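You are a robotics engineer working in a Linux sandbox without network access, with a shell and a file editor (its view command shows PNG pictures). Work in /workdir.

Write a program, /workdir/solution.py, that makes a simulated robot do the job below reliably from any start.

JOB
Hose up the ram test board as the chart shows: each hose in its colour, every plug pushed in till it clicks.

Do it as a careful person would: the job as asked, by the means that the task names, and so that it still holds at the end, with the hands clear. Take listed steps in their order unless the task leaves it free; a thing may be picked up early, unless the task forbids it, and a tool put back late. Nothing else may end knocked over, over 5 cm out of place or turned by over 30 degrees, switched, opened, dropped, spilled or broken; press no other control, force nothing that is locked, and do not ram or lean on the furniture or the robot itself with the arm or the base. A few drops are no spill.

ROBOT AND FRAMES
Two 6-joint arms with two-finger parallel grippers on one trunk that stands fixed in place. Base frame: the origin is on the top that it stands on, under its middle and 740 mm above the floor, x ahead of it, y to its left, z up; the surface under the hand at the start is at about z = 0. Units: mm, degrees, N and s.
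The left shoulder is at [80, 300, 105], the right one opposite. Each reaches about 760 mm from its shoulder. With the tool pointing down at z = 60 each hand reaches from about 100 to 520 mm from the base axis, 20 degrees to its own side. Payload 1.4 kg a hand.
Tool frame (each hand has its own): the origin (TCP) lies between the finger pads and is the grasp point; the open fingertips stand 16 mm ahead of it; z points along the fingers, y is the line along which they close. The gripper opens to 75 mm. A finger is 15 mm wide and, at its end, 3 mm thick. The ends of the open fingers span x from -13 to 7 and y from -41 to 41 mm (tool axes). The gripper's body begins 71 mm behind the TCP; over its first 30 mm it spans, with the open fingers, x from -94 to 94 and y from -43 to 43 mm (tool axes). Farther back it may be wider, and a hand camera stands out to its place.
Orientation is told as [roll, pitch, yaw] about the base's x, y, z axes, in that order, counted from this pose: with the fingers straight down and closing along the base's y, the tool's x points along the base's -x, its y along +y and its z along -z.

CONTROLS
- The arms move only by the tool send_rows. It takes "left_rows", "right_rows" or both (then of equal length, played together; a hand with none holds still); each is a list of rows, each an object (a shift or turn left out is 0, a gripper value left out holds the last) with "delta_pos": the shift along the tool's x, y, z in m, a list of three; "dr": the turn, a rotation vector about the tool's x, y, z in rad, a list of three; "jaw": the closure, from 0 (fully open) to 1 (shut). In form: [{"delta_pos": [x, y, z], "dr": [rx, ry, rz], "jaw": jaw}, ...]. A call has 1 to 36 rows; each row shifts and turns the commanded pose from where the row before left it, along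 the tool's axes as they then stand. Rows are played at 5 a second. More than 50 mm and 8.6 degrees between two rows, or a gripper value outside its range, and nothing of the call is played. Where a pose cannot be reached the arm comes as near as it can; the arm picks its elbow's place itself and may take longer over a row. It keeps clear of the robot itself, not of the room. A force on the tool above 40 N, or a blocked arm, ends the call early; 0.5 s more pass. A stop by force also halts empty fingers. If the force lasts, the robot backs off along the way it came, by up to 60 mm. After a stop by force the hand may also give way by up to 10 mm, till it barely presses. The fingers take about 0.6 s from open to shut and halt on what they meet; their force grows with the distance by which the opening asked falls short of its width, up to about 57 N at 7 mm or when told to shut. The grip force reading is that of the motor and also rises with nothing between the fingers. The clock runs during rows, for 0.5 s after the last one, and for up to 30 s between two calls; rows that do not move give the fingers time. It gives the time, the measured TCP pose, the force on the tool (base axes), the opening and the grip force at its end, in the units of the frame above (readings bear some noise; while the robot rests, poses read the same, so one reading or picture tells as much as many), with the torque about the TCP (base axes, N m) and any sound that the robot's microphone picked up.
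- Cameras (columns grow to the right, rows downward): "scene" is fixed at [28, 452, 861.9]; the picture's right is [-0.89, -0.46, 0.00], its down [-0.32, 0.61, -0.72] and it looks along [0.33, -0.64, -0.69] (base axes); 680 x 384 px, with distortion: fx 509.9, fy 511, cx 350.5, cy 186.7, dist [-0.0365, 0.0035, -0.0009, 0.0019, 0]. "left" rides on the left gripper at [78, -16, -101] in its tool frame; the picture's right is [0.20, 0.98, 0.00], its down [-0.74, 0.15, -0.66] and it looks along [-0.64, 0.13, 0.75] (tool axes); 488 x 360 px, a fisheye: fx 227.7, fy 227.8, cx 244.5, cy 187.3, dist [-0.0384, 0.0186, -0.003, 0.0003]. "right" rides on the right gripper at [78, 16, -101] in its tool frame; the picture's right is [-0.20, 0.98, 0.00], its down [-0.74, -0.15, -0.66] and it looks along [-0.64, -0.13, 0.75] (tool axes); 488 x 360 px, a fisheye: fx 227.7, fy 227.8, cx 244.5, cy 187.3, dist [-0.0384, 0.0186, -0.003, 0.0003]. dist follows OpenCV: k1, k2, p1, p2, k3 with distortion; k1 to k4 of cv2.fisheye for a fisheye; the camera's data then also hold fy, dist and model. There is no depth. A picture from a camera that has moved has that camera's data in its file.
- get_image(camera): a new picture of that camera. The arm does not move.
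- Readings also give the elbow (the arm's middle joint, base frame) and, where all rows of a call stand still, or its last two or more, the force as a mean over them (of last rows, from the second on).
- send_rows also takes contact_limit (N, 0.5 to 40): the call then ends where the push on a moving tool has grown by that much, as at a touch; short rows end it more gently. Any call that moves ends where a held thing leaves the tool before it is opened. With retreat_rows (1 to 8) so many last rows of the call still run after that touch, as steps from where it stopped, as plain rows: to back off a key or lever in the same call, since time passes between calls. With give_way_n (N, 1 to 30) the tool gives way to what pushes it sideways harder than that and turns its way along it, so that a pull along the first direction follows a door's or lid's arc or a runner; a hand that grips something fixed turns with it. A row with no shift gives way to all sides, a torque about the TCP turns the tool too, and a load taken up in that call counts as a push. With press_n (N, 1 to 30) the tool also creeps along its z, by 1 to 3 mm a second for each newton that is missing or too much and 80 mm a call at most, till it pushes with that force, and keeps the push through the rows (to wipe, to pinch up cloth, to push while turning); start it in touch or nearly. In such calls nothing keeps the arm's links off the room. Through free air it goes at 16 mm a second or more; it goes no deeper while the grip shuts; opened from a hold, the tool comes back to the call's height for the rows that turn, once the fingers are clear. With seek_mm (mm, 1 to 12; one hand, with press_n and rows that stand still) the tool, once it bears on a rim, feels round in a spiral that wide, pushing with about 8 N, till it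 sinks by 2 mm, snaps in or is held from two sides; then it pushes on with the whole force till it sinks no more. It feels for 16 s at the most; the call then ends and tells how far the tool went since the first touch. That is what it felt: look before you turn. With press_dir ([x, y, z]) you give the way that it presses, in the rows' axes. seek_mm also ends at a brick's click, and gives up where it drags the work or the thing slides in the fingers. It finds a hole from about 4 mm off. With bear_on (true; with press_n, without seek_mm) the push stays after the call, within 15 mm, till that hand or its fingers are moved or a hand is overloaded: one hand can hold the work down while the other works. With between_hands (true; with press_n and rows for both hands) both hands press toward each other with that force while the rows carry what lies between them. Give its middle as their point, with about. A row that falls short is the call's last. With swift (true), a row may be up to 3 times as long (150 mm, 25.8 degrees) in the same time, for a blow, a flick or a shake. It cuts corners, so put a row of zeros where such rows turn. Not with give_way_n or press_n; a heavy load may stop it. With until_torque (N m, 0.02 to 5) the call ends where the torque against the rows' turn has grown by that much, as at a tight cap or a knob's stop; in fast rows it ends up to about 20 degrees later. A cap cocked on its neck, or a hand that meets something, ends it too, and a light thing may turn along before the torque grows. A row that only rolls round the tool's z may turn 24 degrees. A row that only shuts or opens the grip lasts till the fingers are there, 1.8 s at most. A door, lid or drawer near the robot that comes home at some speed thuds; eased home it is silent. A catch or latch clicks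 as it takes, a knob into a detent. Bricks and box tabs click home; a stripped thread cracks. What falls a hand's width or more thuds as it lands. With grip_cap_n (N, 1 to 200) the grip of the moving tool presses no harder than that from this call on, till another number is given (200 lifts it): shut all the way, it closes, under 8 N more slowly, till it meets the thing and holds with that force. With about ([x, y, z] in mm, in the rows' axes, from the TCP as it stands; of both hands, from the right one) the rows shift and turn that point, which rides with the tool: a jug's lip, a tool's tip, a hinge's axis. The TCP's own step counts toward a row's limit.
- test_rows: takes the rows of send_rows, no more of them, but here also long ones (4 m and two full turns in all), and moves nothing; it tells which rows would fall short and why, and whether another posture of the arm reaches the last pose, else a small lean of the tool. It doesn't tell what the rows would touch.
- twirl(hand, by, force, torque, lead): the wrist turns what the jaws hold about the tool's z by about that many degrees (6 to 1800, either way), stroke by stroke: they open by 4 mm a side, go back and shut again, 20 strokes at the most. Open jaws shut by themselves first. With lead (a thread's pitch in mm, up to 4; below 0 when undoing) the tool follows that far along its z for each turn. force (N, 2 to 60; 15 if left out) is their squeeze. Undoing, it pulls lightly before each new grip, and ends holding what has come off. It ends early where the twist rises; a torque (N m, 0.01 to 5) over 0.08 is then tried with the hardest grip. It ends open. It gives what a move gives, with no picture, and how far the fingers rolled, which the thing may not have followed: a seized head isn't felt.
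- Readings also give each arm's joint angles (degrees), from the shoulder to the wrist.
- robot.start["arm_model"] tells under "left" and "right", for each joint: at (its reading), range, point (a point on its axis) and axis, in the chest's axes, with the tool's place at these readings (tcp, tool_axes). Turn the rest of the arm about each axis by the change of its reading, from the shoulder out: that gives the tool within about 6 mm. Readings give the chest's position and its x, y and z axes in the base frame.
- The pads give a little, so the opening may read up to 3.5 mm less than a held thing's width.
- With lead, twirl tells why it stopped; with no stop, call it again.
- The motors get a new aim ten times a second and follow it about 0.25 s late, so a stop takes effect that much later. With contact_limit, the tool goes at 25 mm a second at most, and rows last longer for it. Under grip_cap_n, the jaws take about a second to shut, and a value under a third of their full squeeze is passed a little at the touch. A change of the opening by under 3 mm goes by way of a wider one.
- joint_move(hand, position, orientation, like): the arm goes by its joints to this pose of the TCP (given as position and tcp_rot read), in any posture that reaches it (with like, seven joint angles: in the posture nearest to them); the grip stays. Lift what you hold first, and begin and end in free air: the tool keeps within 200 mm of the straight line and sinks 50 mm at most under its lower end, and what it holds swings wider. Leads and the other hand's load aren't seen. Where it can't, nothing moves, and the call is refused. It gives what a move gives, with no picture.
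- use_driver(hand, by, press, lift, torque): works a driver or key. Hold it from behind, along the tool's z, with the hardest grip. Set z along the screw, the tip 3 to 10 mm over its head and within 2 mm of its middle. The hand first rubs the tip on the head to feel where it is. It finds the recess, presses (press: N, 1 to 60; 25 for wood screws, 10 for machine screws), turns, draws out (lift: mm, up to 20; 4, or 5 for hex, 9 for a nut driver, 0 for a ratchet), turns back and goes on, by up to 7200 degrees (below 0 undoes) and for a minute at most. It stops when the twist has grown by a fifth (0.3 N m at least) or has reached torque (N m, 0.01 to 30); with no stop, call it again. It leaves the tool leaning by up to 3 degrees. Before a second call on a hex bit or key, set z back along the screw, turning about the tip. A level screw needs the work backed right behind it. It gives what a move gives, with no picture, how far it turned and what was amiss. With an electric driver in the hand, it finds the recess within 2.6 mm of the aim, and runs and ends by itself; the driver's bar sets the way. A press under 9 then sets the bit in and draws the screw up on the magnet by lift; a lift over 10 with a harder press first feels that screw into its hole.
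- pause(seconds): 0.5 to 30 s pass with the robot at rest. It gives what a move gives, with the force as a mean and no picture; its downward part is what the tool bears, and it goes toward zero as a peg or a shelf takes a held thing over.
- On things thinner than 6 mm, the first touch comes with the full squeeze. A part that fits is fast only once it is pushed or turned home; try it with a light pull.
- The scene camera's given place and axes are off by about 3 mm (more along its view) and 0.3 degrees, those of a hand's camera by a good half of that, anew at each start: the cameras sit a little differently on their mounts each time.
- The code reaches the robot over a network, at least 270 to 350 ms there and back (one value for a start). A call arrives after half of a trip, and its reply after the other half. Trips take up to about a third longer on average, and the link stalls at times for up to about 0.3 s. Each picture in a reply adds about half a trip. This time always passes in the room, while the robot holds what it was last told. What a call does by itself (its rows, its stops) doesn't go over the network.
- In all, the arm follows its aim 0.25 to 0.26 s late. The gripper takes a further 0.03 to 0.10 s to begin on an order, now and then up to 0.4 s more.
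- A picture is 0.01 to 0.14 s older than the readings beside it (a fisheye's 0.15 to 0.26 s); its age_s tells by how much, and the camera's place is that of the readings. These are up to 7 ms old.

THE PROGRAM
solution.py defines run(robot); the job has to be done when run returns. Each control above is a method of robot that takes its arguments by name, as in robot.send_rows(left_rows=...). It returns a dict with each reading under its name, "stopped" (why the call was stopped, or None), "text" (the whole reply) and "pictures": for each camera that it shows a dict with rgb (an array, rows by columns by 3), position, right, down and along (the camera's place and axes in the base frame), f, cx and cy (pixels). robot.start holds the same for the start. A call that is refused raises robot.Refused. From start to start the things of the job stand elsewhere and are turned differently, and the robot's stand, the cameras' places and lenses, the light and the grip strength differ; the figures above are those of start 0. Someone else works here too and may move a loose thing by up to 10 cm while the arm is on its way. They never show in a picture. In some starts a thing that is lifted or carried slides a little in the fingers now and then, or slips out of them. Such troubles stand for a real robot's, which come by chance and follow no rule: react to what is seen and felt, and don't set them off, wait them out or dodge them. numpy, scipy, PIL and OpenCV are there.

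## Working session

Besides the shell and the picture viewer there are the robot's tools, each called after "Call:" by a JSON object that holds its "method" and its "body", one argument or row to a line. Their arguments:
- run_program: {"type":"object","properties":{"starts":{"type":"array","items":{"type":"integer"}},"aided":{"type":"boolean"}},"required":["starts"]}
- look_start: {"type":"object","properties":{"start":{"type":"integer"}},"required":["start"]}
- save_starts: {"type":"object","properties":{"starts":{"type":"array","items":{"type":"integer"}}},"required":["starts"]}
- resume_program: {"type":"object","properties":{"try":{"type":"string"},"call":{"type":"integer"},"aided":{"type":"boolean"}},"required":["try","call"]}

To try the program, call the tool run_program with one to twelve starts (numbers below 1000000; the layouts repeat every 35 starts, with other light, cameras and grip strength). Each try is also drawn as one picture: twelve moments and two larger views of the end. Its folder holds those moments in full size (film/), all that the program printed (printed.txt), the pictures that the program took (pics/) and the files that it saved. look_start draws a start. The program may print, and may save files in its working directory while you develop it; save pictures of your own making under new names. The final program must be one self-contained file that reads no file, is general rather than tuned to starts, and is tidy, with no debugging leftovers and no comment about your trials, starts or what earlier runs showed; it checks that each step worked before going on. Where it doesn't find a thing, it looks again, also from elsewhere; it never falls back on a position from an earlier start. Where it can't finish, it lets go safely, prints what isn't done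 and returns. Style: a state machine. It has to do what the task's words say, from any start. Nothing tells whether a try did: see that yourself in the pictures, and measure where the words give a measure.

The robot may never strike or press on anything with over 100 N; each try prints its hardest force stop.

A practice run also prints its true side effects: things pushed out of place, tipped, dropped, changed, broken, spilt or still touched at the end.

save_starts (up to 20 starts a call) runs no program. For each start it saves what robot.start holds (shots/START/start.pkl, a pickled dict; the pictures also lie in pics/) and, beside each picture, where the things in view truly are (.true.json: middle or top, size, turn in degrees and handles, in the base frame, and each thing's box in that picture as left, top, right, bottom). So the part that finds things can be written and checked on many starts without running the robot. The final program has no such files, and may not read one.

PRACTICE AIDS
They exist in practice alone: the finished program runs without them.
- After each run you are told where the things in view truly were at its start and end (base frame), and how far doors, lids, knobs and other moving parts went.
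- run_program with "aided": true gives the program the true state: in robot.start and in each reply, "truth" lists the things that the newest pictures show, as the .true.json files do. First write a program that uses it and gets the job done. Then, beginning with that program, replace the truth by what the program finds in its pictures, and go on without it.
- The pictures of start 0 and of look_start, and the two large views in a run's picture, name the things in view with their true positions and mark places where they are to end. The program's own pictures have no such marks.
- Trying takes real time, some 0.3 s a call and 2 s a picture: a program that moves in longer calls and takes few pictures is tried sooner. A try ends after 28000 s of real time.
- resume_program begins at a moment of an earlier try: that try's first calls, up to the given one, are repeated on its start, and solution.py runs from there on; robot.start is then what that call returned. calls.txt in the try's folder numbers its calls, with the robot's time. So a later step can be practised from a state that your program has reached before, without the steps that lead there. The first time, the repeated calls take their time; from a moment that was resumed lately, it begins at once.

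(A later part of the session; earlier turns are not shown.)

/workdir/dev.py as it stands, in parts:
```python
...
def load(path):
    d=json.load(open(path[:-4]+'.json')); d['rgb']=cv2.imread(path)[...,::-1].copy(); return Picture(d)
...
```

```bash
cd /workdir; cat lib/00* 2>/dev/null; cat lib/20_survey.py lib/30_arm.py
```

```text
# ---------------------------------------------------------------- the board, and the arms' true poses

PORT_HEIGHT = 43.0
PORTS = {'NOSE1': (55, 107), 'TAIL1': (55, 27), 'TAIL2': (55, -27), 'NOSE2': (55, -107), 'OUT': (-55, 145),
         'P': (-55, 55), 'A1': (-55, 13), 'B1': (-55, -29), 'A2': (-55, -71), 'B2': (-55, -113)}
PORT_POINTS = np.array([[x, y, PORT_HEIGHT] for x, y in PORTS.values()])


def ring_kernel(inner, outer, step):
    n = int(14 / step)
    r = np.hypot(*np.mgrid[-n:n + 1, -n:n + 1]) * step
    k = np.clip((r - inner) / step + 0.5, 0, 1) * np.clip((outer - r) / step + 0.5, 0, 1)
    return (k / k.sum()).astype(np.float32)


def find_rings(picture, T, grid):
    """Centres of the brass rings of free ports on a level grid, as seen from the camera pose T."""
    step = norm(grid[0, 1] - grid[0, 0])
    im = picture.sample(grid, T=T)
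    yellow = ((im[..., 0] + im[..., 1]) / 2 - im[..., 2]) / (cv2.blur(im.mean(2), (int(25 / step),) * 2) + 25)

    def mean(image, inner, outer):
        return cv2.filter2D(image, -1, ring_kernel(inner, outer, step))

    ring, hole = mean(yellow, 4.2, 7.8), mean(yellow, -1, 3)
    score = ring - 0.25 * hole - 0.75 * mean(yellow, 10, 13)
    clutter = np.sqrt(np.maximum(mean(yellow ** 2, 10.5, 13) - mean(yellow, 10.5, 13) ** 2, 0))
    peaks = (score == cv2.dilate(score, np.ones((11, 11)))) & (score - clutter > 0.04) & (ring - hole > 0.01)
    i, j = np.array(np.nonzero(peaks[1:-1, 1:-1])) + 1
    centres = grid[i, j]
    for before, after, axis in ((score[i - 1, j], score[i + 1, j], grid[1, 0] - grid[0, 0]),
                                (score[i, j - 1], score[i, j + 1], grid[0, 1] - grid[0, 0])):
        centres = centres + np.outer((before - after) / np.minimum(before - 2 * score[i, j] + after, -1e-9) / 2, axis)
    return centres


def match_rings(rings, ports, reach):
    """For each port the ring that it is in the best near-rigid fit (or -1), and the fit's score."""
    seen, model = rings[:, 0] + 1j * rings[:, 1], ports[:, 0] + 1j * ports[:, 1]
    pairs = np.argwhere(np.abs(seen[:, None] - model) < reach)
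    best, match = 0.0, np.full(len(ports), -1)
    for n, (i, j) in enumerate(pairs):
        for k, l in pairs[:n]:
            scale = (seen[i] - seen[k]) / (model[j] - model[l]) if j != l else 0
            if abs(scale - 1) < 0.2:
                d = np.abs(((model - model[j]) * scale + seen[i])[:, None] - seen)
                score = np.exp(-(d.min(1) / 7) ** 2).sum() - 0.3 * abs(seen[i] - model[j]) / reach
                if score > best:
                    best, match = score, np.where(d.min(1) < 9, d.argmin(1), -1)
    return match, best


class Survey:
    """Kalman estimate of the board's place and of each arm's joint offsets, sag and camera mount."""

    BOARD, SAG = slice(0, 3), slice(3, 7)
    JOINTS = {'left': slice(7, 13), 'right': slice(19, 25)}
    MOUNT = {'left': slice(13, 19), 'right': slice(25, 31)}
    WOBBLE = np.array([0.2] * 3 + [0.7] * 3)

    def __init__(self, mounts):
        self.mounts = mounts
        self.x = np.r_[0, 0, 0, 0.1, 0.15, 0.3, 0.8, np.zeros(24)]
        self.x[self.JOINTS['left']] = self.x[self.JOINTS['right']] = [0, -0.5, -0.5, 0, 0, 0]
        self.P = np.diag(np.r_[15, 15, 2, 0.03, 0.05, 0.15, 0.3, np.tile([1.5] * 6 + [0.2] * 3 + [1.5] * 3, 2)] ** 2)

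    def board(self, x=None):
        bx, by, yaw = (self.x if x is None else x)[self.BOARD]
        return pose(rz(yaw), [bx, by, 0])

    def port(self, name):
        return apply(self.board(), [*PORTS[name], PORT_HEIGHT])

    def error(self, hand, q, x=None):
        """By how much the true joint angles exceed their readings q."""
        x = self.x if x is None else x
        return x[self.JOINTS[hand]] + np.r_[0, x[self.SAG] * gravity_torques(hand, q), 0]

    def mount(self, hand, x=None):
        return nudged(self.mounts[hand], (self.x if x is None else x)[self.MOUNT[hand]])

    def camera(self, hand, q, x=None):
        return forward(hand, q + self.error(hand, q, x)) @ self.mount(hand, x)

    def learn(self, hand, q, picture, free, reach):
        """Finds the free ports in a hand's picture, learns from them and sets the picture's true pose."""
        picture.T = self.camera(hand, q)
        ports = apply(self.board(), PORT_POINTS[free])
        grid = apply(self.board(), level_grid(UP * PORT_HEIGHT, 70 + reach, 160 + reach, 1.0))
        rings = find_rings(picture, picture.T, grid)
        match, score = match_rings(rings, ports, reach)
        if score < (3.5 if reach > 15 else 1.5):
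            return 0
        x = np.r_[self.x, np.zeros(6)]
        P = np.diag(np.r_[np.zeros(len(self.x)), self.WOBBLE ** 2])
        P[:-6, :-6] = self.P
        prior, T = x.copy(), picture.T
        for final in (False, False, True):
            points, pixels = PORT_POINTS[free][match >= 0], picture.project(rings[match[match >= 0]], T).ravel()

            def predict(v):
                return picture.project(apply(self.board(v), points), nudged(self.camera(hand, q, v), v[-6:])).ravel()

            y, H = jacobian(predict, x, np.full(len(x), 0.01))
            noise = np.eye(len(y)) * (0.35 if final else 0.8) ** 2
            gain = P @ H.T @ np.linalg.inv(H @ P @ H.T + noise)
            x = prior + gain @ (pixels - y - H @ (prior - x))
            T = nudged(self.camera(hand, q, x), x[-6:])
            if not final:
                grid = apply(self.board(x), level_grid(UP * PORT_HEIGHT, 75, 165, 1.0))
                rings = find_rings(picture, T, grid)
                if len(rings) < 2:
                    return 0
                d = norm(apply(self.board(x), PORT_POINTS[free])[:, None] - rings)
                match = np.where(d.min(1) < 2.5, d.argmin(1), -1)
                if (match >= 0).sum() < 2:
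                    return 0
        if np.sqrt(np.mean((predict(x) - pixels) ** 2)) > 1.0 or np.abs(x[-6:] / self.WOBBLE).max() > 4:
            return 0
        self.x, self.P, picture.T = x[:-6], (P - gain @ H @ P)[:-6, :-6], T
        self.wobble = x[-6:]
        return len(points)


# ---------------------------------------------------------------- moving an arm

OPENING = 75.0
SHAKE = np.outer([1, -1, 0.7, -0.7, 0.45, -0.45, 0.2, 0], [0.7, 0.8, 0.8, 1.0, 1.0, 1.2])


class OutOfReach(Exception):
    pass


class Arm:
    """One arm, addressed in true poses: the survey's joint errors are taken off each command."""

    def __init__(self, rig, hand):
        self.rig, self.hand = rig, hand
        self.aim = self.joints()

    def reading(self, name):
        return self.rig.state[f'{self.hand}_{name}']

    def joints(self):
        return np.delete(self.reading('joint angles'), 2)

    def pose_at(self, q):
        return forward(self.hand, q + self.rig.survey.error(self.hand, q))

    def tool(self):
        return self.pose_at(self.joints())

    def goal(self):
        return self.pose_at(self.aim)

    def joints_for(self, T):
        q = inverse(self.hand, T)
        if q is not None:
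            q = q - self.rig.survey.error(self.hand, q)
        if joint_room(q) < 0.5:
            raise OutOfReach
        return q

    def line(self, poses, step=25.0, swing=5.0):
        """Joint angles, row by row, along straight lines through the poses; the move starts and ends gently."""
        poses = [self.goal()] + list(poses)
        ends = np.cumsum([0] + [max(np.divide(gap(a, b), (step, swing)).max(), 1e-3) for a, b in zip(poses, poses[1:])])
        count = int(np.ceil(ends[-1] * 1.25 + 0.5))
        t = np.arange(1, count + 1) / count
        path = []
        for s in ends[-1] * (t + t * t * (3 - 2 * t)) / 2:
            i = min(np.searchsorted(ends, s), len(ends) - 1)
            path.append(self.joints_for(between(poses[i - 1], poses[i], (s - ends[i - 1]) / (ends[i] - ends[i - 1]))))
        return path

    def sweep(self, targets, step=25.0, swing=5.0):
        """Joint angles, row by row, along straight lines in joint space; the move starts and ends gently."""
        knots = np.concatenate([[self.aim]] + [np.linspace(a, b, 5)[1:] for a, b in zip([self.aim] + targets, targets)])
        poses = [forward(self.hand, q) for q in knots]
        ends = np.cumsum([0] + [max(np.divide(gap(a, b), (step, swing)).max(), 1e-3) for a, b in zip(poses, poses[1:])])
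        count = int(np.ceil(ends[-1] * 1.25 + 0.5))
        t = np.arange(1, count + 1) / count
        return list(np.array([np.interp(ends[-1] * (t + t * t * (3 - 2 * t)) / 2, ends, k) for k in knots.T]).T)

    def glide(self, *poses, step=25.0, swing=5.0, shake=0.0, **options):
        path = self.sweep([self.joints_for(T) for T in poses], step, swing)
        return self.play(path + (list(path[-1] + shake * SHAKE) if shake else []), **options)

    def rows(self, path):
        """Rows that lead the commanded pose through these joint angles, each with the angles that it ends at."""
        rows, q = [], self.aim
        for target in path:
            start, A = q, forward(self.hand, q)
            count = int(max(*np.divide(gap(A, forward(self.hand, target)), (44, 7.5)), np.abs(target - q).max() / 12)) + 1
            for i in range(1, count + 1):
                q = start + (target - start) * i / count
                B = forward(self.hand, q)
                D, A = inv(A) @ B, B
                rows.append(({'delta_pos': (D[:3, 3] / 1000).tolist(), 'dr': np.radians(rotvec(D[:3, :3])).tolist()}, q))
        return rows

    def play(self, path, opening=None, **options):
        """Plays a path of joint angles; tells whether it ran to its end."""
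        rows = self.rows(path)
        if opening is not None:
            rows[0][0]['jaw'] = float(1 - opening / OPENING)
        for i in range(0, len(rows), 36):
            part = rows[i:i + 36]
            self.rig.state = self.rig.robot.send_rows(**{f'{self.hand}_rows': [row for row, _ in part]}, **options)
            self.aim = part[-1][1]
            if self.rig.state['stopped']:
                self.aim = self.joints()
                return False
        return True

    def move(self, *poses, step=25.0, swing=5.0, shake=0.0, **options):
        """Straight moves; a dying shake at the end works the joints through their friction."""
        path = self.line(poses, step, swing)
        return self.play(path + (list(path[-1] + shake * SHAKE) if shake else []), **options)

    def jaws(self, opening, rows=3, **options):
        self.play([self.aim] * rows, opening, **options)
        return self.reading('opening')

    def jump(self, T):
        """A move by the joints, which also tells us the commanded pose afresh."""
        q = self.joints_for(T)
        T = forward(self.hand, q)
        angles = Rot.from_matrix(T[:3, :3] @ TOOL_DOWN).as_euler('xyz', degrees=True)
        self.rig.state = self.rig.robot.joint_move(hand=self.hand, position=T[:3, 3].tolist(),
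                                                   orientation=angles.tolist(), like=np.insert(q, 2, 0).tolist())
        self.aim = q


class Rig:
    """The robot's two arms and three cameras."""

    def __init__(self, robot):
        self.robot, self.state = robot, robot.start
        self.arms = {hand: Arm(self, hand) for hand in SIDE}
        self.survey = Survey({hand: inv(forward(hand, arm.joints())) @ Picture(robot.start['pictures'][hand]).T
                              for hand, arm in self.arms.items()})
        self.free = np.ones(len(PORTS), bool)

    def look(self, camera, reach=12):
        """A new picture, with the best estimate of its true pose."""
        picture = Picture(self.robot.get_image(camera=camera)['pictures'][camera])
        if camera in SIDE:
            q = inverse(camera, picture.T @ inv(self.survey.mounts[camera]))
            q = self.arms[camera].joints() if q is None else q
            picture.q = q
            picture.ports = self.survey.learn(camera, q, picture, self.free, reach)
            picture.tool = picture.T @ inv(self.survey.mount(camera))
        return picture
```

```bash
cd /workdir; cat exp/00_dev.py exp/e2.py mock.py dev.py mont.py mk.sh
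```

```text
import os, time, pickle, re
np.set_printoptions(precision=1, suppress=True, linewidth=200)
START = int(re.findall(r'start(\d+)', os.getcwd())[-1]) if 'start' in os.getcwd() else 0
LOGF = open('log.txt', 'a')
def log(*a):
    print(*a, file=LOGF, flush=True)
class Spy:
    def __init__(s, robot):
        s.robot = robot; s.start = robot.start; s.Refused = robot.Refused; s.truth = robot.start.get('truth'); s.n = 0; s.keys = set(robot.start)
    def __getattr__(s, name):
        def call(**kw):
            r = getattr(s.robot, name)(**kw); s.n += 1
            if r.get('truth'): s.truth = r['truth']
            new = {k: r[k] for k in r if k not in s.keys and 'joints allow' not in k and k != 'taken' and 'mean force' not in k and 'stop' not in k}
            if new or r.get('stopped'): log('   call', s.n, name, r.get('t'), (r.get('stopped') or '')[:75], new)
            s.last = r
            return r
        return call
def plugs(robot, colour):
    return sorted([t for t in robot.truth if t['name'] == colour + ' hose plug'], key=lambda t: t['centre'][0])
def brief(ps): return [(t['centre'], t['yaw'], t['tilt']) for t in ps]
def rough_board(pic):
    res=2; xs=np.arange(560,50,-res); ys=np.arange(300,-500,-res); X,Y=np.meshgrid(xs,ys,indexing='ij')
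    im=pic.sample(np.stack([X,Y,np.full_like(X,43)],-1))
    tm=np.zeros((80,150),np.float32)
    def rect(x0,x1,y0,y1,v): tm[int((80-x1)/res):int((80-x0)/res),int((150-y1)/res):int((150-y0)/res)]=v
    rect(29,71,7,126,1);rect(29,71,-126,-7,1);rect(-81,-39,-134,76,1)
    s=cv2.matchTemplate(np.clip(im[...,2]-np.abs(im[...,0]-im[...,2]),0,150),tm,cv2.TM_CCOEFF_NORMED); r,c=np.unravel_index(s.argmax(),s.shape)
    return np.array([560-r*res-80,300-c*res-150.])
def view_pose(hand, aim, yaw, lean, dist, roll=0):
    R = facing(yaw, lean, roll); look = R @ [-0.45, 0, 0.89]
    return pose(R, aim - look * dist - R @ [78, 0, -101])
def calibrate(rig, hand, specs):
    arm = rig.arms[hand]; B = rig.survey.board()[:3, 3] + UP * 43
    az = heading(B - foot(hand))
    for k, (dy, yaw, lean, dist) in enumerate(specs):
        T = view_pose(hand, B + [-15, dy, 0], az + yaw * SIDE[hand], lean, dist)
        try: arm.jump(T)
        except (OutOfReach, rig.robot.Refused): log('unreach', k); continue
        p = rig.look(hand, 50 if k < 2 else 14)
        log('cal', hand, k, p.ports, rig.survey.x[:3], rig.survey.x[rig.survey.JOINTS[hand]], getattr(rig.survey, 'wobble', None))

def both(rig, paths, **options):
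    rows = {h: rig.arms[h].rows(p) for h, p in paths.items()}
    n = max(len(r) for r in rows.values())
    for r in rows.values(): r += [({}, r[-1][1])] * (n - len(r))
    for i in range(0, n, 36):
        rig.state = rig.robot.send_rows(**{h + '_rows': [x for x, _ in r[i:i + 36]] for h, r in rows.items()}, **options)
        for h, r in rows.items(): rig.arms[h].aim = r[i:i + 36][-1][1]
def geo_jac(hand, q):
    T = forward(hand, q)
    f = lambda v: (lambda U: np.r_[U[:3, 3] / 1000, np.radians(rotvec(U[:3, :3] @ T[:3, :3].T))])(forward(hand, v))
    return np.degrees(jacobian(f, q, [.01] * 6)[1])

def run(robot):
    robot = Spy(robot); rig = Rig(robot); L, R = rig.arms['left'], rig.arms['right']; S = rig.survey
    park = {'left': pose(facing(0, 30), [300, 330, 170]), 'right': pose(facing(0, 30), [300, -380, 170])}
    R.jump(park['right']); L.jump(park['left'])
    S.x[:2] = rough_board(rig.look('scene'))
    specs = [(0, 0, 10, 230), (30, -40, 25, 220), (0, 50, 15, 200), (0, 0, 40, 230), (0, 30, 40, 330)]
    calibrate(rig, 'left', specs); L.jump(park['left']); calibrate(rig, 'right', specs); R.jump(park['right'])
    def rep(tag, A): log(tag, rig.state['t'], 'tool', A.tool()[:3, 3], 'dq', A.joints() - A.aim, 'F', np.array(A.reading('force')), A.reading('opening'))
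    if START < 35:
        L.jump(pose(facing(0, 0), [330, 130, 110])); R.jump(view_pose('right', np.array([340, 130, 190.]), 90, 62, 260)); rig.look('right'); L.jaws(14); rig.look('right')
        R.jump(park['right']); L.jump(pose(facing(-90, 0), [330, 130, 110])); R.jump(view_pose('right', np.array([330, 130, 190.]), 90, 62, 280)); rig.look('right'); L.jaws(75); rig.look('right')
        R.jump(park['right'])
    robot.truth = robot.start['truth']
    t = plugs(robot, 'black'); c = np.array(t[0]['centre']); yaw = t[0]['yaw'] + 90
    c = c + rz(yaw) @ [55, 0, 0]; c[2] = 0
    G = pose(facing(yaw, 0), c + UP * 16)
    L.jump(shifted(G, UP * 70)); L.move(shifted(G, UP * 15), opening=26, shake=1); rep('pre', L)
    L.move(shifted(G, -UP * 2), step=5, shake=.4); rep('down', L)
    L.jaws(0); rep('shut', L); rig.look('left')
    L.glide(shifted(G, UP * 70), pose(facing(-45, 50), [175, 90, 290])); rep('lift', L)
    def watch(colour, n):
        rig.look('scene'); out = []
        for i in range(n):
            r = robot.pause(seconds=.55); out.append((r['t'], min(plugs(robot, colour), key=lambda t: t['centre'][2])))
        log([(t, p['centre'], p['tilt']) for t, p in out]); return np.mean([p['centre'] for t, p in out[-4:]], 0)
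    def take(A, yaw, n):
        c = watch('black', n)
        Rt = facing(yaw, 55); G = pose(Rt, c + UP * 9 - Rt @ [-3, 0, 5]); H = inv(G) @ pose(facing(yaw, 0), c - UP * 21)
        A.jump(G @ pose(np.eye(3), [0, 0, -90])); rig.look(A.hand); rig.look('left' if A is R else 'right')
        A.move(G, opening=40, shake=1); rep('at', A); rig.look(A.hand); rig.look('left' if A is R else 'right')
        A.jaws(0); rep('took', A); rig.look(A.hand); log(brief(plugs(robot, 'black')))
        return H
    H = {'right': take(R, 45, 10)}
    L.jaws(50); L.glide(L.goal() @ pose(np.eye(3), [0, 0, -40]), pose(facing(-20, 50), [260, 260, 260]))
    R.glide(pose(facing(45, 55), [200, -80, 330]))
    H['left'] = take(L, -45, 8)
    def at(h, port, yaw, d, tilt=-2): return pose(facing(yaw, tilt), S.port(port) + d) @ inv(H[h])
    def insert(A, port, yaw):
        h = A.hand
        A.move(at(h, port, yaw, UP * 30), shake=1); rig.look(h); rig.look('left' if A is R else 'right'); log('hover', brief(plugs(robot, 'black')), S.port(port))
        A.move(at(h, port, yaw, UP * 6), step=10, shake=.5); rep('hover6', A)
        T0 = A.tool(); down = (T0[:3, :3].T @ -UP).tolist()
        rig.state = robot.send_rows(**{h + '_rows': [{}] * 3}, press_n=15, press_dir=down, seek_mm=6); A.aim = A.joints(); rep('seek', A)
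        log('turned', rotvec(T0[:3, :3].T @ A.tool()[:3, :3])); rig.look(h); log(brief(plugs(robot, 'black')))
        if START < 35:
            q0 = A.aim; D = []
            for j in range(6):
                for sgn in (1, -1):
                    A.play([q0 + sgn * np.eye(6)[j] * [1.5, 2, 2, 5, 5, 5][j]] * 3)
                    tau = geo_jac(h, A.joints()).T @ np.r_[A.reading('force'), A.reading('moment')]; D.append(np.r_[A.aim - A.joints(), tau])
            D = np.array(D); np.save('K' + h + '.npy', D); A.play([q0] * 2)
        A.jaws(25); A.move(A.goal() @ pose(np.eye(3), [0, 0, -50])); A.move(shifted(A.goal(), [-20, -70 * SIDE[h], 80])); rig.look(h)
    both(rig, {'left': L.line([at('left', 'OUT', -40, [-30, 20, 90])]), 'right': R.line([at('right', 'P', 40, [-10, 0, 120])])})
    insert(R, 'P', 40); insert(L, 'OUT', -40)
    rig.look('scene'); log(brief(plugs(robot, 'black')))
import sys,os,pickle,json,glob,runpy,numpy as np
st=int(sys.argv[1]); os.makedirs(f'/tmp/mock_start{st}',exist_ok=True); os.chdir(f'/tmp/mock_start{st}')
if os.path.exists('log.txt'): os.remove('log.txt')
G=runpy.run_path('/workdir/solution.py'); globals().update({k:v for k,v in G.items() if not k.startswith('__')})
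class Mock:
    class Refused(Exception): pass
    def __init__(s):
        s.start=pickle.load(open(f'/workdir/shots/{st%35}/start.pkl','rb')); s.t=0
        s.start['truth']=list({(t['name'],tuple(t['centre'])):t for f in glob.glob(f'/workdir/shots/{st%35}/pics/*.true.json') for t in json.load(open(f))['things']}.values())
        s.T={h:forward(h,np.delete(s.start[h+'_joint angles'],2)) for h in SIDE}; s.o={h:75 for h in SIDE}
        s.M={h:inv(s.T[h])@Picture(s.start['pictures'][h]).T for h in SIDE}
    def rep(s):
        r=dict(s.start,t=round(s.t,1),stopped=None,text='',pictures={})
        for h in SIDE: r[h+'_joint angles']=np.insert(inverse(h,s.T[h]),2,0).tolist(); r[h+'_opening']=s.o[h]; r[h+'_position']=s.T[h][:3,3].tolist()
        return r
    def joint_move(s,hand,position,orientation,like=None):
        s.T[hand]=pose(Rot.from_euler('xyz',orientation,degrees=True).as_matrix()@TOOL_DOWN,position); s.t+=2; return s.rep()
    def send_rows(s,**kw):
        for h in SIDE:
            rows=kw.get(h+'_rows',[]); assert len(rows)<=36
            for r in rows:
                d=np.array(r.get('delta_pos',[0,0,0]))*1000; a=np.degrees(r.get('dr',[0,0,0])); assert norm(d)<50 and norm(a)<8.6
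                s.T[h]=nudged(s.T[h],np.r_[a,d]); assert joint_room(inverse(h,s.T[h]))>-.5
                if 'jaw' in r: assert 0<=r['jaw']<=1; s.o[h]=max(75*(1-r['jaw']),14.9)
            s.t+=.2*len(rows)
        s.t+=.8; return s.rep()
    def pause(s,seconds): s.t+=seconds; return s.rep()
    def get_image(s,camera):
        p=dict(s.start['pictures'][camera]); s.t+=.4
        if camera in SIDE:
            T=s.T[camera]@s.M[camera]; p.update(position=T[:3,3],right=T[:3,0],down=T[:3,1],along=T[:3,2],rgb=p['rgb']*0)
        return dict(stopped=None,pictures={camera:p},truth=s.start['truth'])
Survey.wobble=0
if len(sys.argv)>2:
    run.__globals__['plugs']=lambda r,c,f=plugs,n=[0]: (n.__setitem__(0,n[0]+1) or f(r,c)) if n[0]<1 else [dict(centre=eval(sys.argv[2]),tilt=0,yaw=0)]
m=Mock(); run(m); print('mock ok',m.t)
import json,glob,os,pickle,sys
for f in sorted(glob.glob('/workdir/lib/*.py')): exec(compile(open(f).read(),f,'exec'))
np.set_printoptions(precision=2,suppress=True,linewidth=200)
def load(path):
    d=json.load(open(path[:-4]+'.json')); d['rgb']=cv2.imread(path)[...,::-1].copy(); return Picture(d)
def rundir(run,start=None): return glob.glob(f'/workdir/runs/{run:03d}_start{"*" if start is None else start}')[0]
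def pic(run,start,n):
    return load([f for f in glob.glob(rundir(run,start)+'/pics/*.png') if int(os.path.basename(f).split('_')[0])==n][0])
def save(im,name='a',s=1):
    im=np.clip(im,0,255).astype(np.uint8)
    if s!=1: im=cv2.resize(im,None,fx=s,fy=s,interpolation=cv2.INTER_CUBIC)
    cv2.imwrite(f'/workdir/view/{name}.png',im[...,::-1] if im.ndim==3 else im)
import sys,glob
from PIL import Image, ImageDraw
def mont(files,out='/workdir/view/a.png',cols=3,scale=1.0,crop=None):
    ims=[Image.open(f).convert('RGB') for f in files]
    if crop: ims=[i.crop(crop) for i in ims]
    ims=[i.resize((int(i.width*scale),int(i.height*scale)),Image.LANCZOS) for i in ims]
    w=max(i.width for i in ims);h=max(i.height for i in ims)
    if any('scene' not in f for f in files) and not crop:
        w=int(488*scale); ims=[i if i.width<=w else i.resize((w,int(i.height*w/i.width)),Image.LANCZOS) for i in ims]; h=max(i.height for i in ims)
    W=Image.new('RGB',(w*cols,h*((len(ims)+cols-1)//cols)))
    for k,(i,f) in enumerate(zip(ims,files)):
        ImageDraw.Draw(i).text((3,3),f.split('/')[-1],fill=(255,255,0)); W.paste(i,((k%cols)*w,(k//cols)*h))
    W.save(out)
if __name__=='__main__':
    sel=[]
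    for spec in sys.argv[1].split('+'):
        run,start,nums=spec.split(':')
        fs=sorted(glob.glob(f'/workdir/runs/{int(run):03d}_start{start}/pics/*.png'),key=lambda f:int(f.split('/')[-1].split('_')[0]))
        for a in nums.split(','):
            lo,hi=(a.split('-')+[a])[:2]
            sel+=[f for f in fs if int(lo)<=int(f.split('/')[-1].split('_')[0])<=int(hi)]
    mont(sel,'/workdir/view/a.png',int(sys.argv[2]) if len(sys.argv)>2 else 3,float(sys.argv[3]) if len(sys.argv)>3 else 1,tuple(map(int,sys.argv[4].split(','))) if len(sys.argv)>4 else None)
#!/bin/bash
cd /workdir; cat lib/*.py exp/00_dev.py exp/$1.py > solution.py; python3 -c "import ast;ast.parse(open('solution.py').read())"
```

View /workdir/view/t0.png

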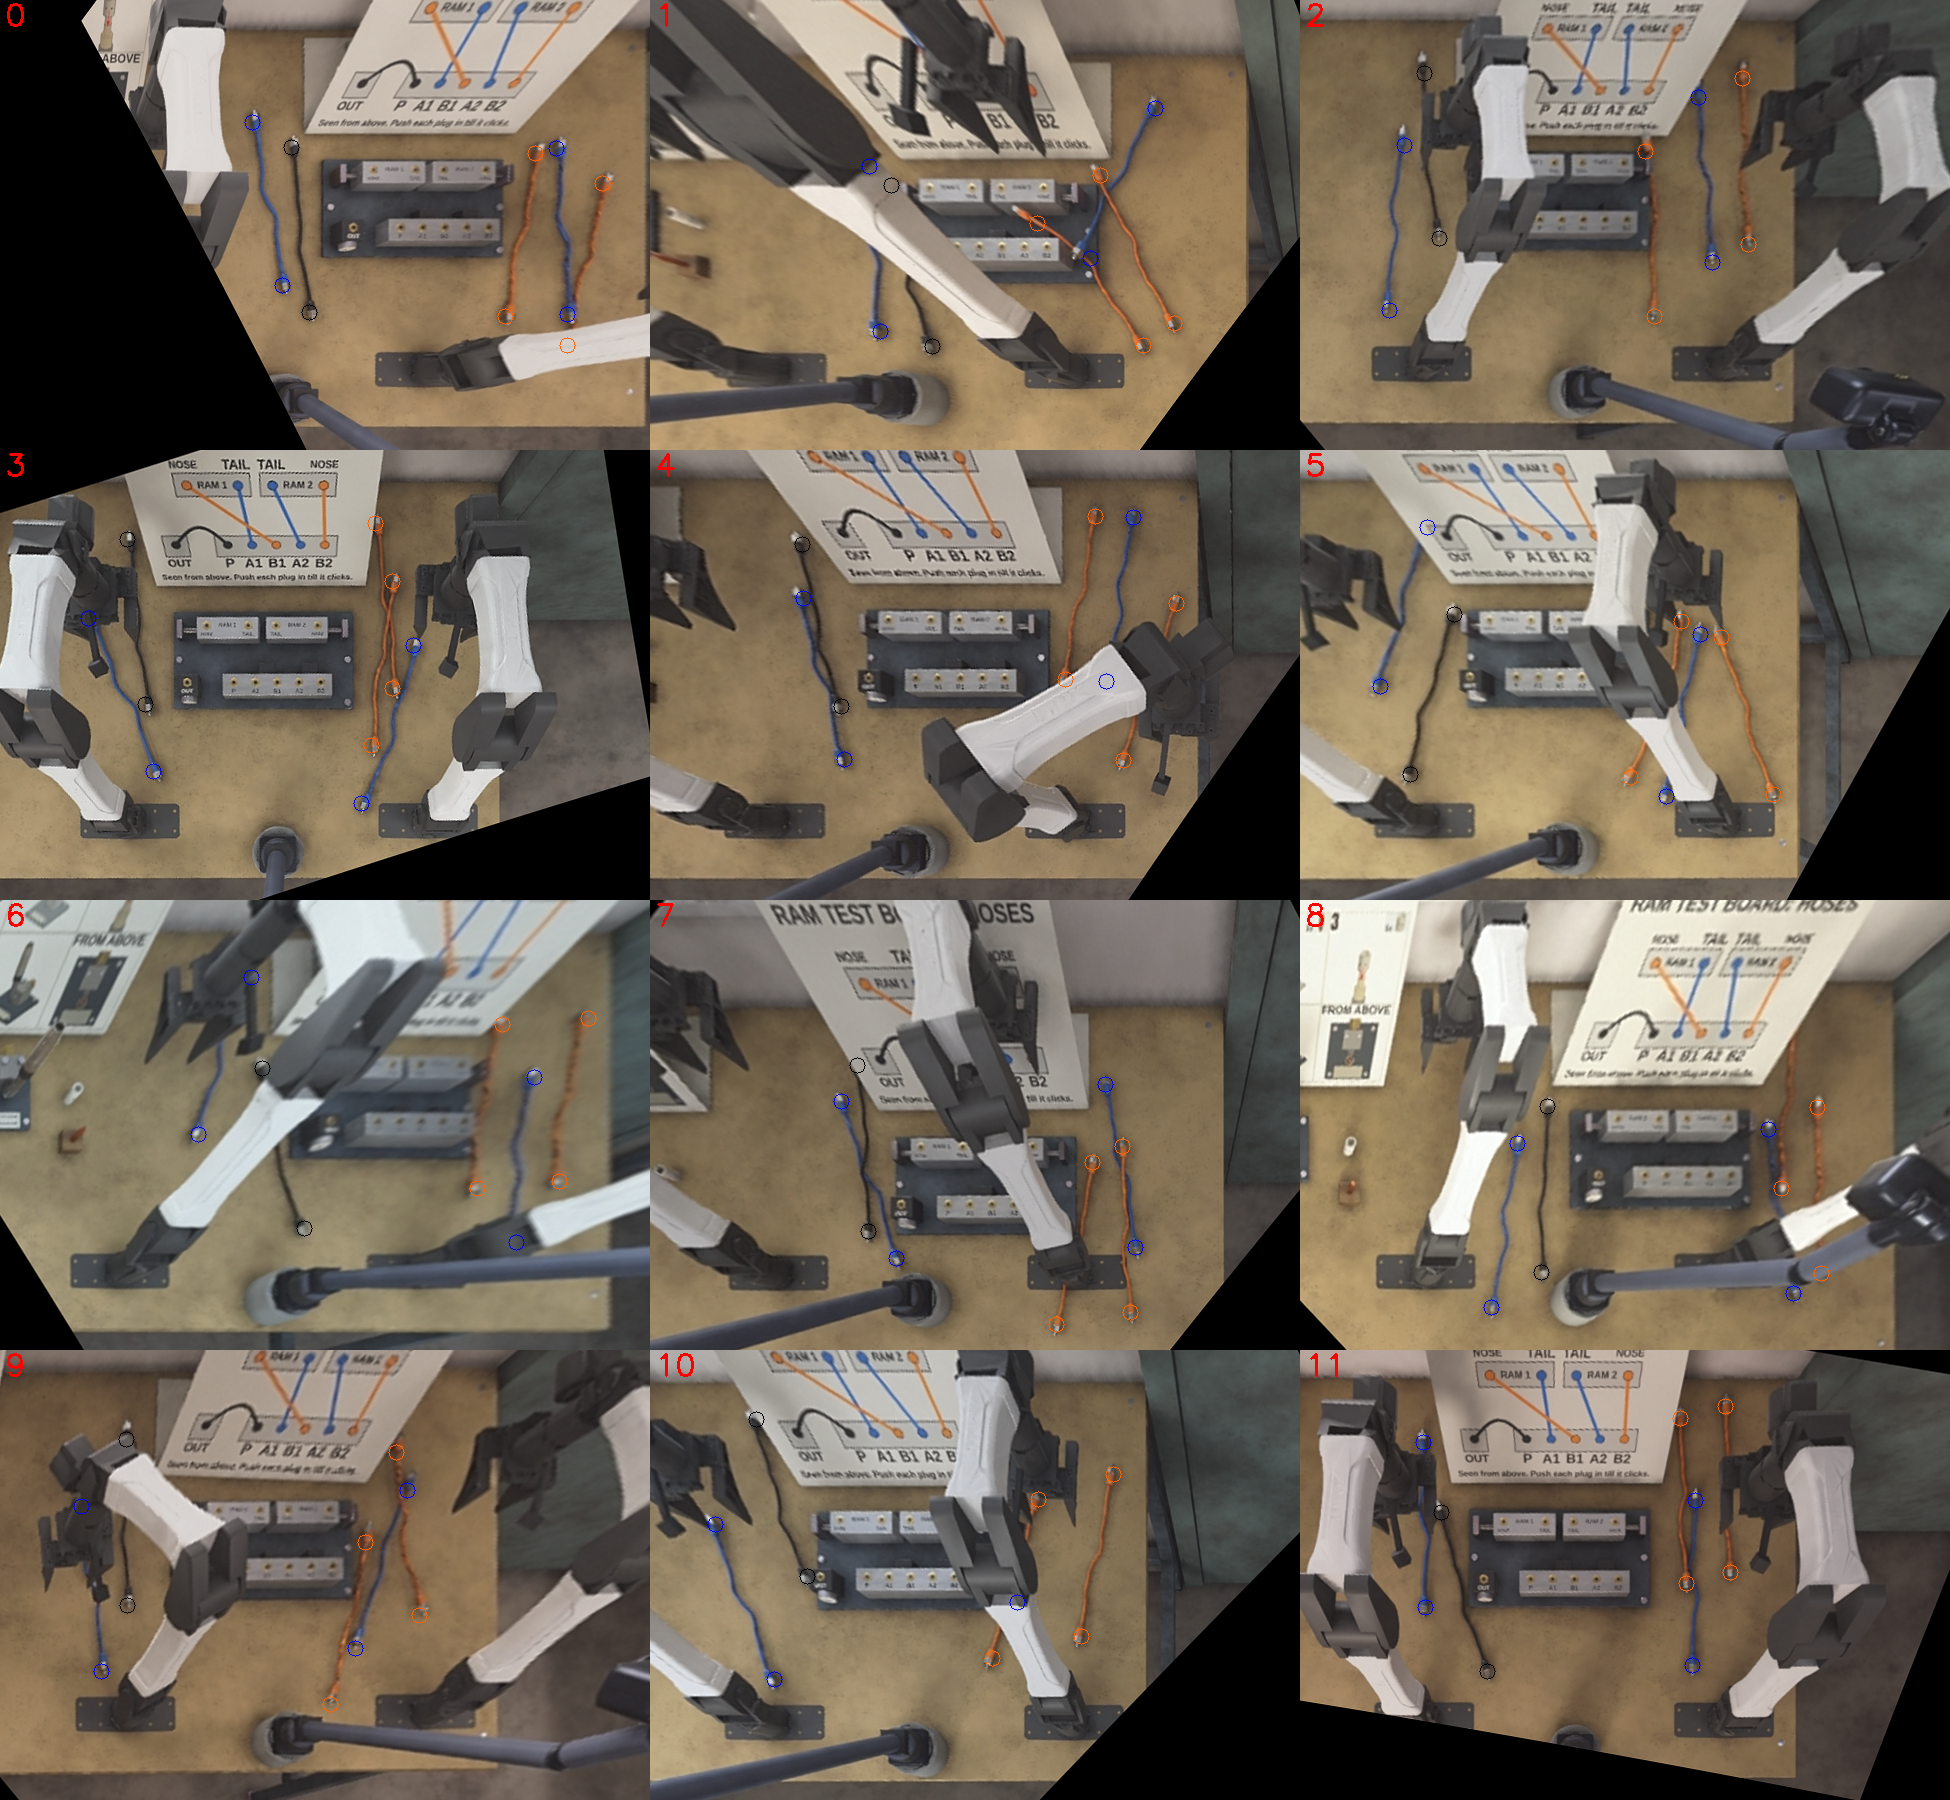

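```bash
cd /workdir; ls runs/009_start3 runs/009_start3/pics | head -120; cat runs/009_start3/log.txt | cut -c1-260; python3 -c "
import json
d=json.load(open('shots/3/pics/000_scene.true.json'))
for t in d['things']: print(t)
"
```

```text
runs/009_start3:
calls.txt
film
film.png
log.txt
pics
printed.txt
solution.py

runs/009_start3/pics:
000_left.json
000_left.png
000_right.json
000_right.png
000_scene.json
000_scene.png
003_scene.json
003_scene.png
005_left.json
005_left.png
007_left.json
007_left.png
010_left.json
010_left.png
012_left.json
012_left.png
014_left.json
014_left.png
018_right.json
018_right.png
020_right.json
020_right.png
023_right.json
023_right.png
025_right.json
025_right.png
027_right.json
027_right.png
032_right.json
032_right.png
035_right.json
035_right.png
040_right.json
040_right.png
042_right.json
042_right.png
050_left.json
050_left.png
053_scene.json
053_scene.png
cal left 0 10 [385.2  31.3  -0.8] [ 0.2 -0.8 -0.6  0.8  2.3 -0.1] [ 0.  0.  0. -0.  0. -0.]
cal left 1 9 [382.6  33.2  -0.8] [ 0.3 -1.4  0.4  0.6  2.4  0. ] [-0.   0.   0.   0.  -0.3  0.3]
cal left 2 9 [381.5  33.9  -0.8] [ 0.3 -1.5  0.5  0.6  2.5  0.1] [-0.   0.1 -0.   0.2  0.3 -0.2]
cal left 3 7 [380.1  32.6  -0.4] [ 0.6 -1.4  0.4  0.7  2.5  0.6] [ 0.  -0.   0.1  0.9  0.1  0.2]
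cal left 4 4 [380.1  31.8  -0.1] [ 0.7 -1.  -0.   0.9  2.5  1. ] [-0.2  0.  -0.1  0.2  0.3  0.1]
cal right 0 10 [386.8  39.2   1.3] [ 1.1 -0.5 -0.7 -1.3  0.1  1.7] [-0.  -0.   0.   0.1 -0.1  0. ]
cal right 1 8 [386.5  39.    1.3] [ 0.8 -0.4 -0.9 -1.2  0.2  1.7] [-0.  -0.   0.1  0.2  0.1  0.4]
cal right 2 10 [385.5  37.6   1.1] [ 0.8 -0.5 -0.9 -1.   0.2  1.9] [-0.1  0.   0.  -0.2  0.4 -0.2]
cal right 3 6 [384.8  36.7   0.9] [ 0.8 -0.7 -0.6 -1.   0.3  2.1] [-0.  -0.1 -0.1 -0.7 -0.1  0.4]
cal right 4 4 [384.8  36.8   0.9] [ 0.8 -0.6 -0.7 -1.   0.2  2.1] [-0.1  0.   0.  -0.   0.2  0.1]
pre 49.7 tool [344.9 265.5  30.4] dq [0.1 0.1 0.1 0.3 0.2 0.2] F [0.  0.2 0.2] 25.8
down 53.2 tool [348.5 265.   20.7] dq [ 0.1 -0.8 -0.7  0.9  0.1  0.1] F [0.6 0.5 5.7] 25.8
shut 54.9 tool [347.9 268.4  21. ] dq [-0.2 -1.1 -0.4  0.8  0.7 -0.1] F [0.3 1.3 4.1] 0.0
lift 61.0 tool [174.4  88.2 289.7] dq [ 0.   0.7 -0.7  0.5 -0.4  0. ] F [ 1.1 -0.1  1. ] 0.0
[(62.9, [291.0, 255.0, 7.0], 91), (64.3, [291.0, 255.0, 7.0], 91), (65.7, [291.0, 255.0, 7.0], 91), (67.1, [291.0, 255.0, 7.0], 91), (68.5, [291.0, 255.0, 7.0], 91), (69.9, [291.0, 255.0, 7.0], 91), (71.3, [291.0, 255.0, 7.0], 91), (72.7, [291.0, 255.0, 7.0], 
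{'name': 'black air hose', 'centre': [456.0, 281.0, 5.0], 'corners': [[312.0, 263.0, 6.0], [312.0, 263.0, 6.0], [600.0, 294.0, 7.0], [600.0, 294.0, 7.0]], 'top_z': 7.0, 'box': [247, 55, 279, 169]}
{'name': 'black hose plug', 'centre': [292.0, 260.0, 7.0], 'size': [14.0, 17.0, 42.0], 'yaw': -84.0, 'tilt': 92, 'foot_top_z': [-4.0, 19.0], 'box': [242, 169, 251, 188]}
{'name': 'black hose plug', 'centre': [621.0, 296.0, 7.0], 'size': [14.0, 17.0, 42.0], 'yaw': -84.0, 'tilt': 90, 'foot_top_z': [-4.0, 18.0], 'box': [276, 41, 285, 57]}
{'name': 'blue air hose', 'centre': [310.0, 309.0, 5.0], 'corners': [[177.0, 252.0, 8.0], [177.0, 252.0, 8.0], [444.0, 365.0, 8.0], [444.0, 365.0, 8.0]], 'top_z': 8.0, 'box': [225, 105, 236, 227]}
{'name': 'blue hose plug', 'centre': [158.0, 244.0, 8.0], 'size': [14.0, 17.0, 42.0], 'yaw': -67.0, 'tilt': 91, 'foot_top_z': [0.0, 17.0], 'box': [228, 227, 236, 246]}
{'name': 'blue hose plug', 'centre': [463.0, 373.0, 8.0], 'size': [14.0, 17.0, 42.0], 'yaw': -67.0, 'tilt': 91, 'foot_top_z': [0.0, 17.0]}
{'name': 'orange air hose', 'centre': [374.0, -207.0, 6.0], 'corners': [[229.0, -193.0, 6.0], [517.0, -230.0, 9.0], [517.0, -230.0, 9.0], [229.0, -193.0, 6.0]], 'top_z': 9.0, 'box': [430, 150, 482, 267]}
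{'name': 'orange hose plug', 'centre': [209.0, -192.0, 7.0], 'size': [14.0, 17.0, 42.0], 'yaw': -95.0, 'tilt': 92, 'foot_top_z': [-4.0, 19.0], 'box': [424, 266, 434, 285]}
{'name': 'orange hose plug', 'centre': [537.0, -234.0, 8.0], 'size': [14.0, 17.0, 42.0], 'yaw': -103.0, 'tilt': 87, 'foot_top_z': [-4.0, 20.0], 'box': [479, 136, 490, 152]}
{'name': 'blue air hose', 'centre': [250.0, -229.0, 4.0], 'corners': [[114.0, -180.0, 8.0], [389.0, -271.0, 8.0], [389.0, -271.0, 8.0], [114.0, -180.0, 8.0]], 'top_z': 8.0, 'box': [411, 208, 485, 318]}
{'name': 'blue hose plug', 'centre': [94.0, -173.0, 8.0], 'size': [14.0, 17.0, 42.0], 'yaw': -111.0, 'tilt': 91, 'foot_top_z': [0.0, 17.0], 'box': [399, 317, 413, 334]}
{'name': 'blue hose plug', 'centre': [409.0, -276.0, 8.0], 'size': [14.0, 17.0, 42.0], 'yaw': -103.0, 'tilt': 91, 'foot_top_z': [-1.0, 17.0], 'box': [483, 194, 494, 210]}
{'name': 'orange air hose', 'centre': [489.0, -218.0, 5.0], 'corners': [[345.0, -232.0, 7.0], [345.0, -232.0, 7.0], [634.0, -203.0, 7.0], [634.0, -203.0, 7.0]], 'top_z': 7.0, 'box': [461, 102, 483, 222]}
{'name': 'orange hose plug', 'centre': [324.0, -235.0, 8.0], 'size': [14.0, 17.0, 42.0], 'yaw': 95.0, 'tilt': 94, 'foot_top_z': [-3.0, 20.0], 'box': [457, 221, 466, 240]}
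{'name': 'orange hose plug', 'centre': [654.0, -201.0, 8.0], 'size': [14.0, 17.0, 42.0], 'yaw': 97.0, 'tilt': 95, 'foot_top_z': [-3.0, 20.0], 'box': [479, 86, 487, 103]}
{'name': 'hose chart', 'centre': [629.0, 35.0, 133.0], 'size': [420.0, 193.0, 265.0], 'yaw': -90.0, 'tilt': 0, 'foot_top_z': [0.0, 265.0], 'box': [289, -19, 512, 138]}
```

```bash
cd /workdir; ls runs/007_start3/pics/*.png runs/008_start3/pics/*.png runs/008_start73/pics/*.png | xargs -n1 basename | tr '\n' ' '; cat runs/007_start3/log.txt | cut -c1-220 | tail -30; cat exp/e1.py
```

```text
000_left.png 000_right.png 000_scene.png 003_scene.png 005_left.png 007_left.png 010_left.png 012_left.png 013_scene.png 000_left.png 000_right.png 000_scene.png 003_scene.png 005_left.png 007_left.png 010_left.png 012_left.png 018_left.png 023_left.png 025_left.png 028_left.png 030_left.png 035_left.png 037_left.png 038_scene.png 000_left.png 000_right.png 000_scene.png 003_scene.png 005_left.png 007_left.png 010_left.png 012_left.png 018_left.png 023_left.png 025_left.png 028_left.png 030_left.png 035_left.png 037_left.png 038_scene.png cal left 0 10 [385.1  31.2  -0.8] [ 0.2 -0.8 -0.6  0.8  2.3 -0.1] [ 0.  0.  0. -0.  0. -0.]
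cal left 1 9 [382.7  32.9  -0.8] [ 0.2 -1.3  0.3  0.6  2.4  0. ] [-0.  -0.   0.   0.  -0.3  0.3]
cal left 2 9 [381.7  32.7  -0.6] [ 0.4 -1.1 -0.   0.8  2.4  0.3] [-0.1  0.1 -0.   0.3  0.4 -0.3]
cal left 3 8 [379.9  32.6  -0.4] [ 0.5 -1.3  0.3  0.7  2.4  0.6] [ 0.  -0.   0.1  0.7 -0.   0.2]
unreach 4
[([621.0, 296.0, 7.0], -84.0, 90)]

def run(robot):
    robot = Spy(robot); rig = Rig(robot); L, R = rig.arms['left'], rig.arms['right']; S = rig.survey
    R.jump(pose(facing(0, 30), [300, -380, 170])); L.jump(pose(facing(0, 30), [300, 330, 170]))
    S.x[:2] = rough_board(rig.look('scene'))
    calibrate(rig, 'left', [(0, 0, 10, 230), (30, -40, 25, 220), (60, 50, 15, 200), (0, 0, 40, 230), (100, 20, -10, 190)])
    def rep(tag): log(tag, rig.state['t'], 'tool', L.tool()[:3, 3], 'dq', L.joints() - L.aim, 'F', L.reading('force'), L.reading('opening'))
    robot.truth = robot.start['truth']
    t = plugs(robot, 'black'); log(brief(t)); c = np.array(t[0]['centre']); yaw = t[0]['yaw'] + 90
    theta = 58
    G = pose(facing(yaw, theta - 90), c + [2, 0, 10])
    L.jump(pose(facing(yaw, 0), c + [0, 0, 100])); L.move(shifted(G, [0, 0, 25]), opening=30, shake=1); rep('pre')
    L.move(G, step=8, shake=0.6); rep('down')
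    L.jaws(0); rep('shut')
    p = rig.look('left'); t = plugs(robot, 'black'); log(brief(t)); c = np.array(t[0]['centre'])
    T = L.tool(); y = T[:3, 1]; axis = unit(np.cross(y, UP)); axis *= -np.sign(axis[0])
    H = inv(T) @ pose(np.array([np.cross(y, axis), y, axis]).T, c + axis * 21)
    H[1, 3] = 0
    log('tip in tool', H[:3, 3], H[:3, 2] * 100)
    L.move(shifted(G, [0, 0, 25]), pose(facing(yaw, 0), c + [0, 0, 110]))
    v = START // 35
    off = [(0, 0), (2.5, 0), (0, 3.5), (-3, 0), (0, 0), (4, 3)][v % 6]
    tilt = [0, 0, 0, 0, 8, 0][v % 6]
    port = S.port('OUT') + [*off, 0]
    def at(dz): return pose(facing(0, tilt), port + UP * dz) @ inv(H)
    L.move(at(70), at(40), shake=1); rep('hover40'); p = rig.look('left'); log('ports', p.ports, S.wobble, brief(plugs(robot, 'black')), 'tip', (p.tool @ H)[:3, 3], port)
    L.move(at(6), step=10, shake=.7); rep('hover6'); p = rig.look('left'); log('ports', p.ports, brief(plugs(robot, 'black')), 'tip', (p.tool @ H)[:3, 3])
    down = (L.tool()[:3, :3].T @ -UP).tolist()
    rig.state = robot.send_rows(left_rows=[{}] * 3, press_n=15, press_dir=down, seek_mm=6); rep('seek'); log(rig.state['text'][:700])
    p = rig.look('left'); log(brief(plugs(robot, 'black')), 'tip', (L.tool() @ H)[:3, 3])
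    rig.state = robot.send_rows(left_rows=[{}] * 10, press_n=28, press_dir=down); rep('press'); log(rig.state['text'][:200])
    p = rig.look('left'); log(brief(plugs(robot, 'black')), 'tip', (L.tool() @ H)[:3, 3])
    L.aim = L.joints()
    L.move(shifted(L.goal(), UP * 12), step=3, contact_limit=10); rep('pull'); log('tip', (L.tool() @ H)[:3, 3])
    L.jaws(35); rep('open')
    L.move(L.goal() @ pose(np.eye(3), [0, 0, -50])); rig.look('left'); L.move(shifted(L.goal(), [-30, 60, 80])); rig.look('left')
    rig.look('scene'); log(brief(plugs(robot, 'black')))
```

```bash
cd /workdir; python3 mont.py 8:3:5-37 4 1; ls runs/009_start46/pics/*.png | xargs -n1 basename | tr '\n' ' '
```

```text
000_left.png 000_right.png 000_scene.png 003_scene.png 005_left.png 007_left.png 010_left.png 012_left.png 014_left.png 018_right.png 020_right.png 023_right.png 025_right.png 027_right.png 035_left.png 038_scene.png 052_right.png 054_left.png 056_right.png 057_left.png 060_right.png 065_scene.png 
```

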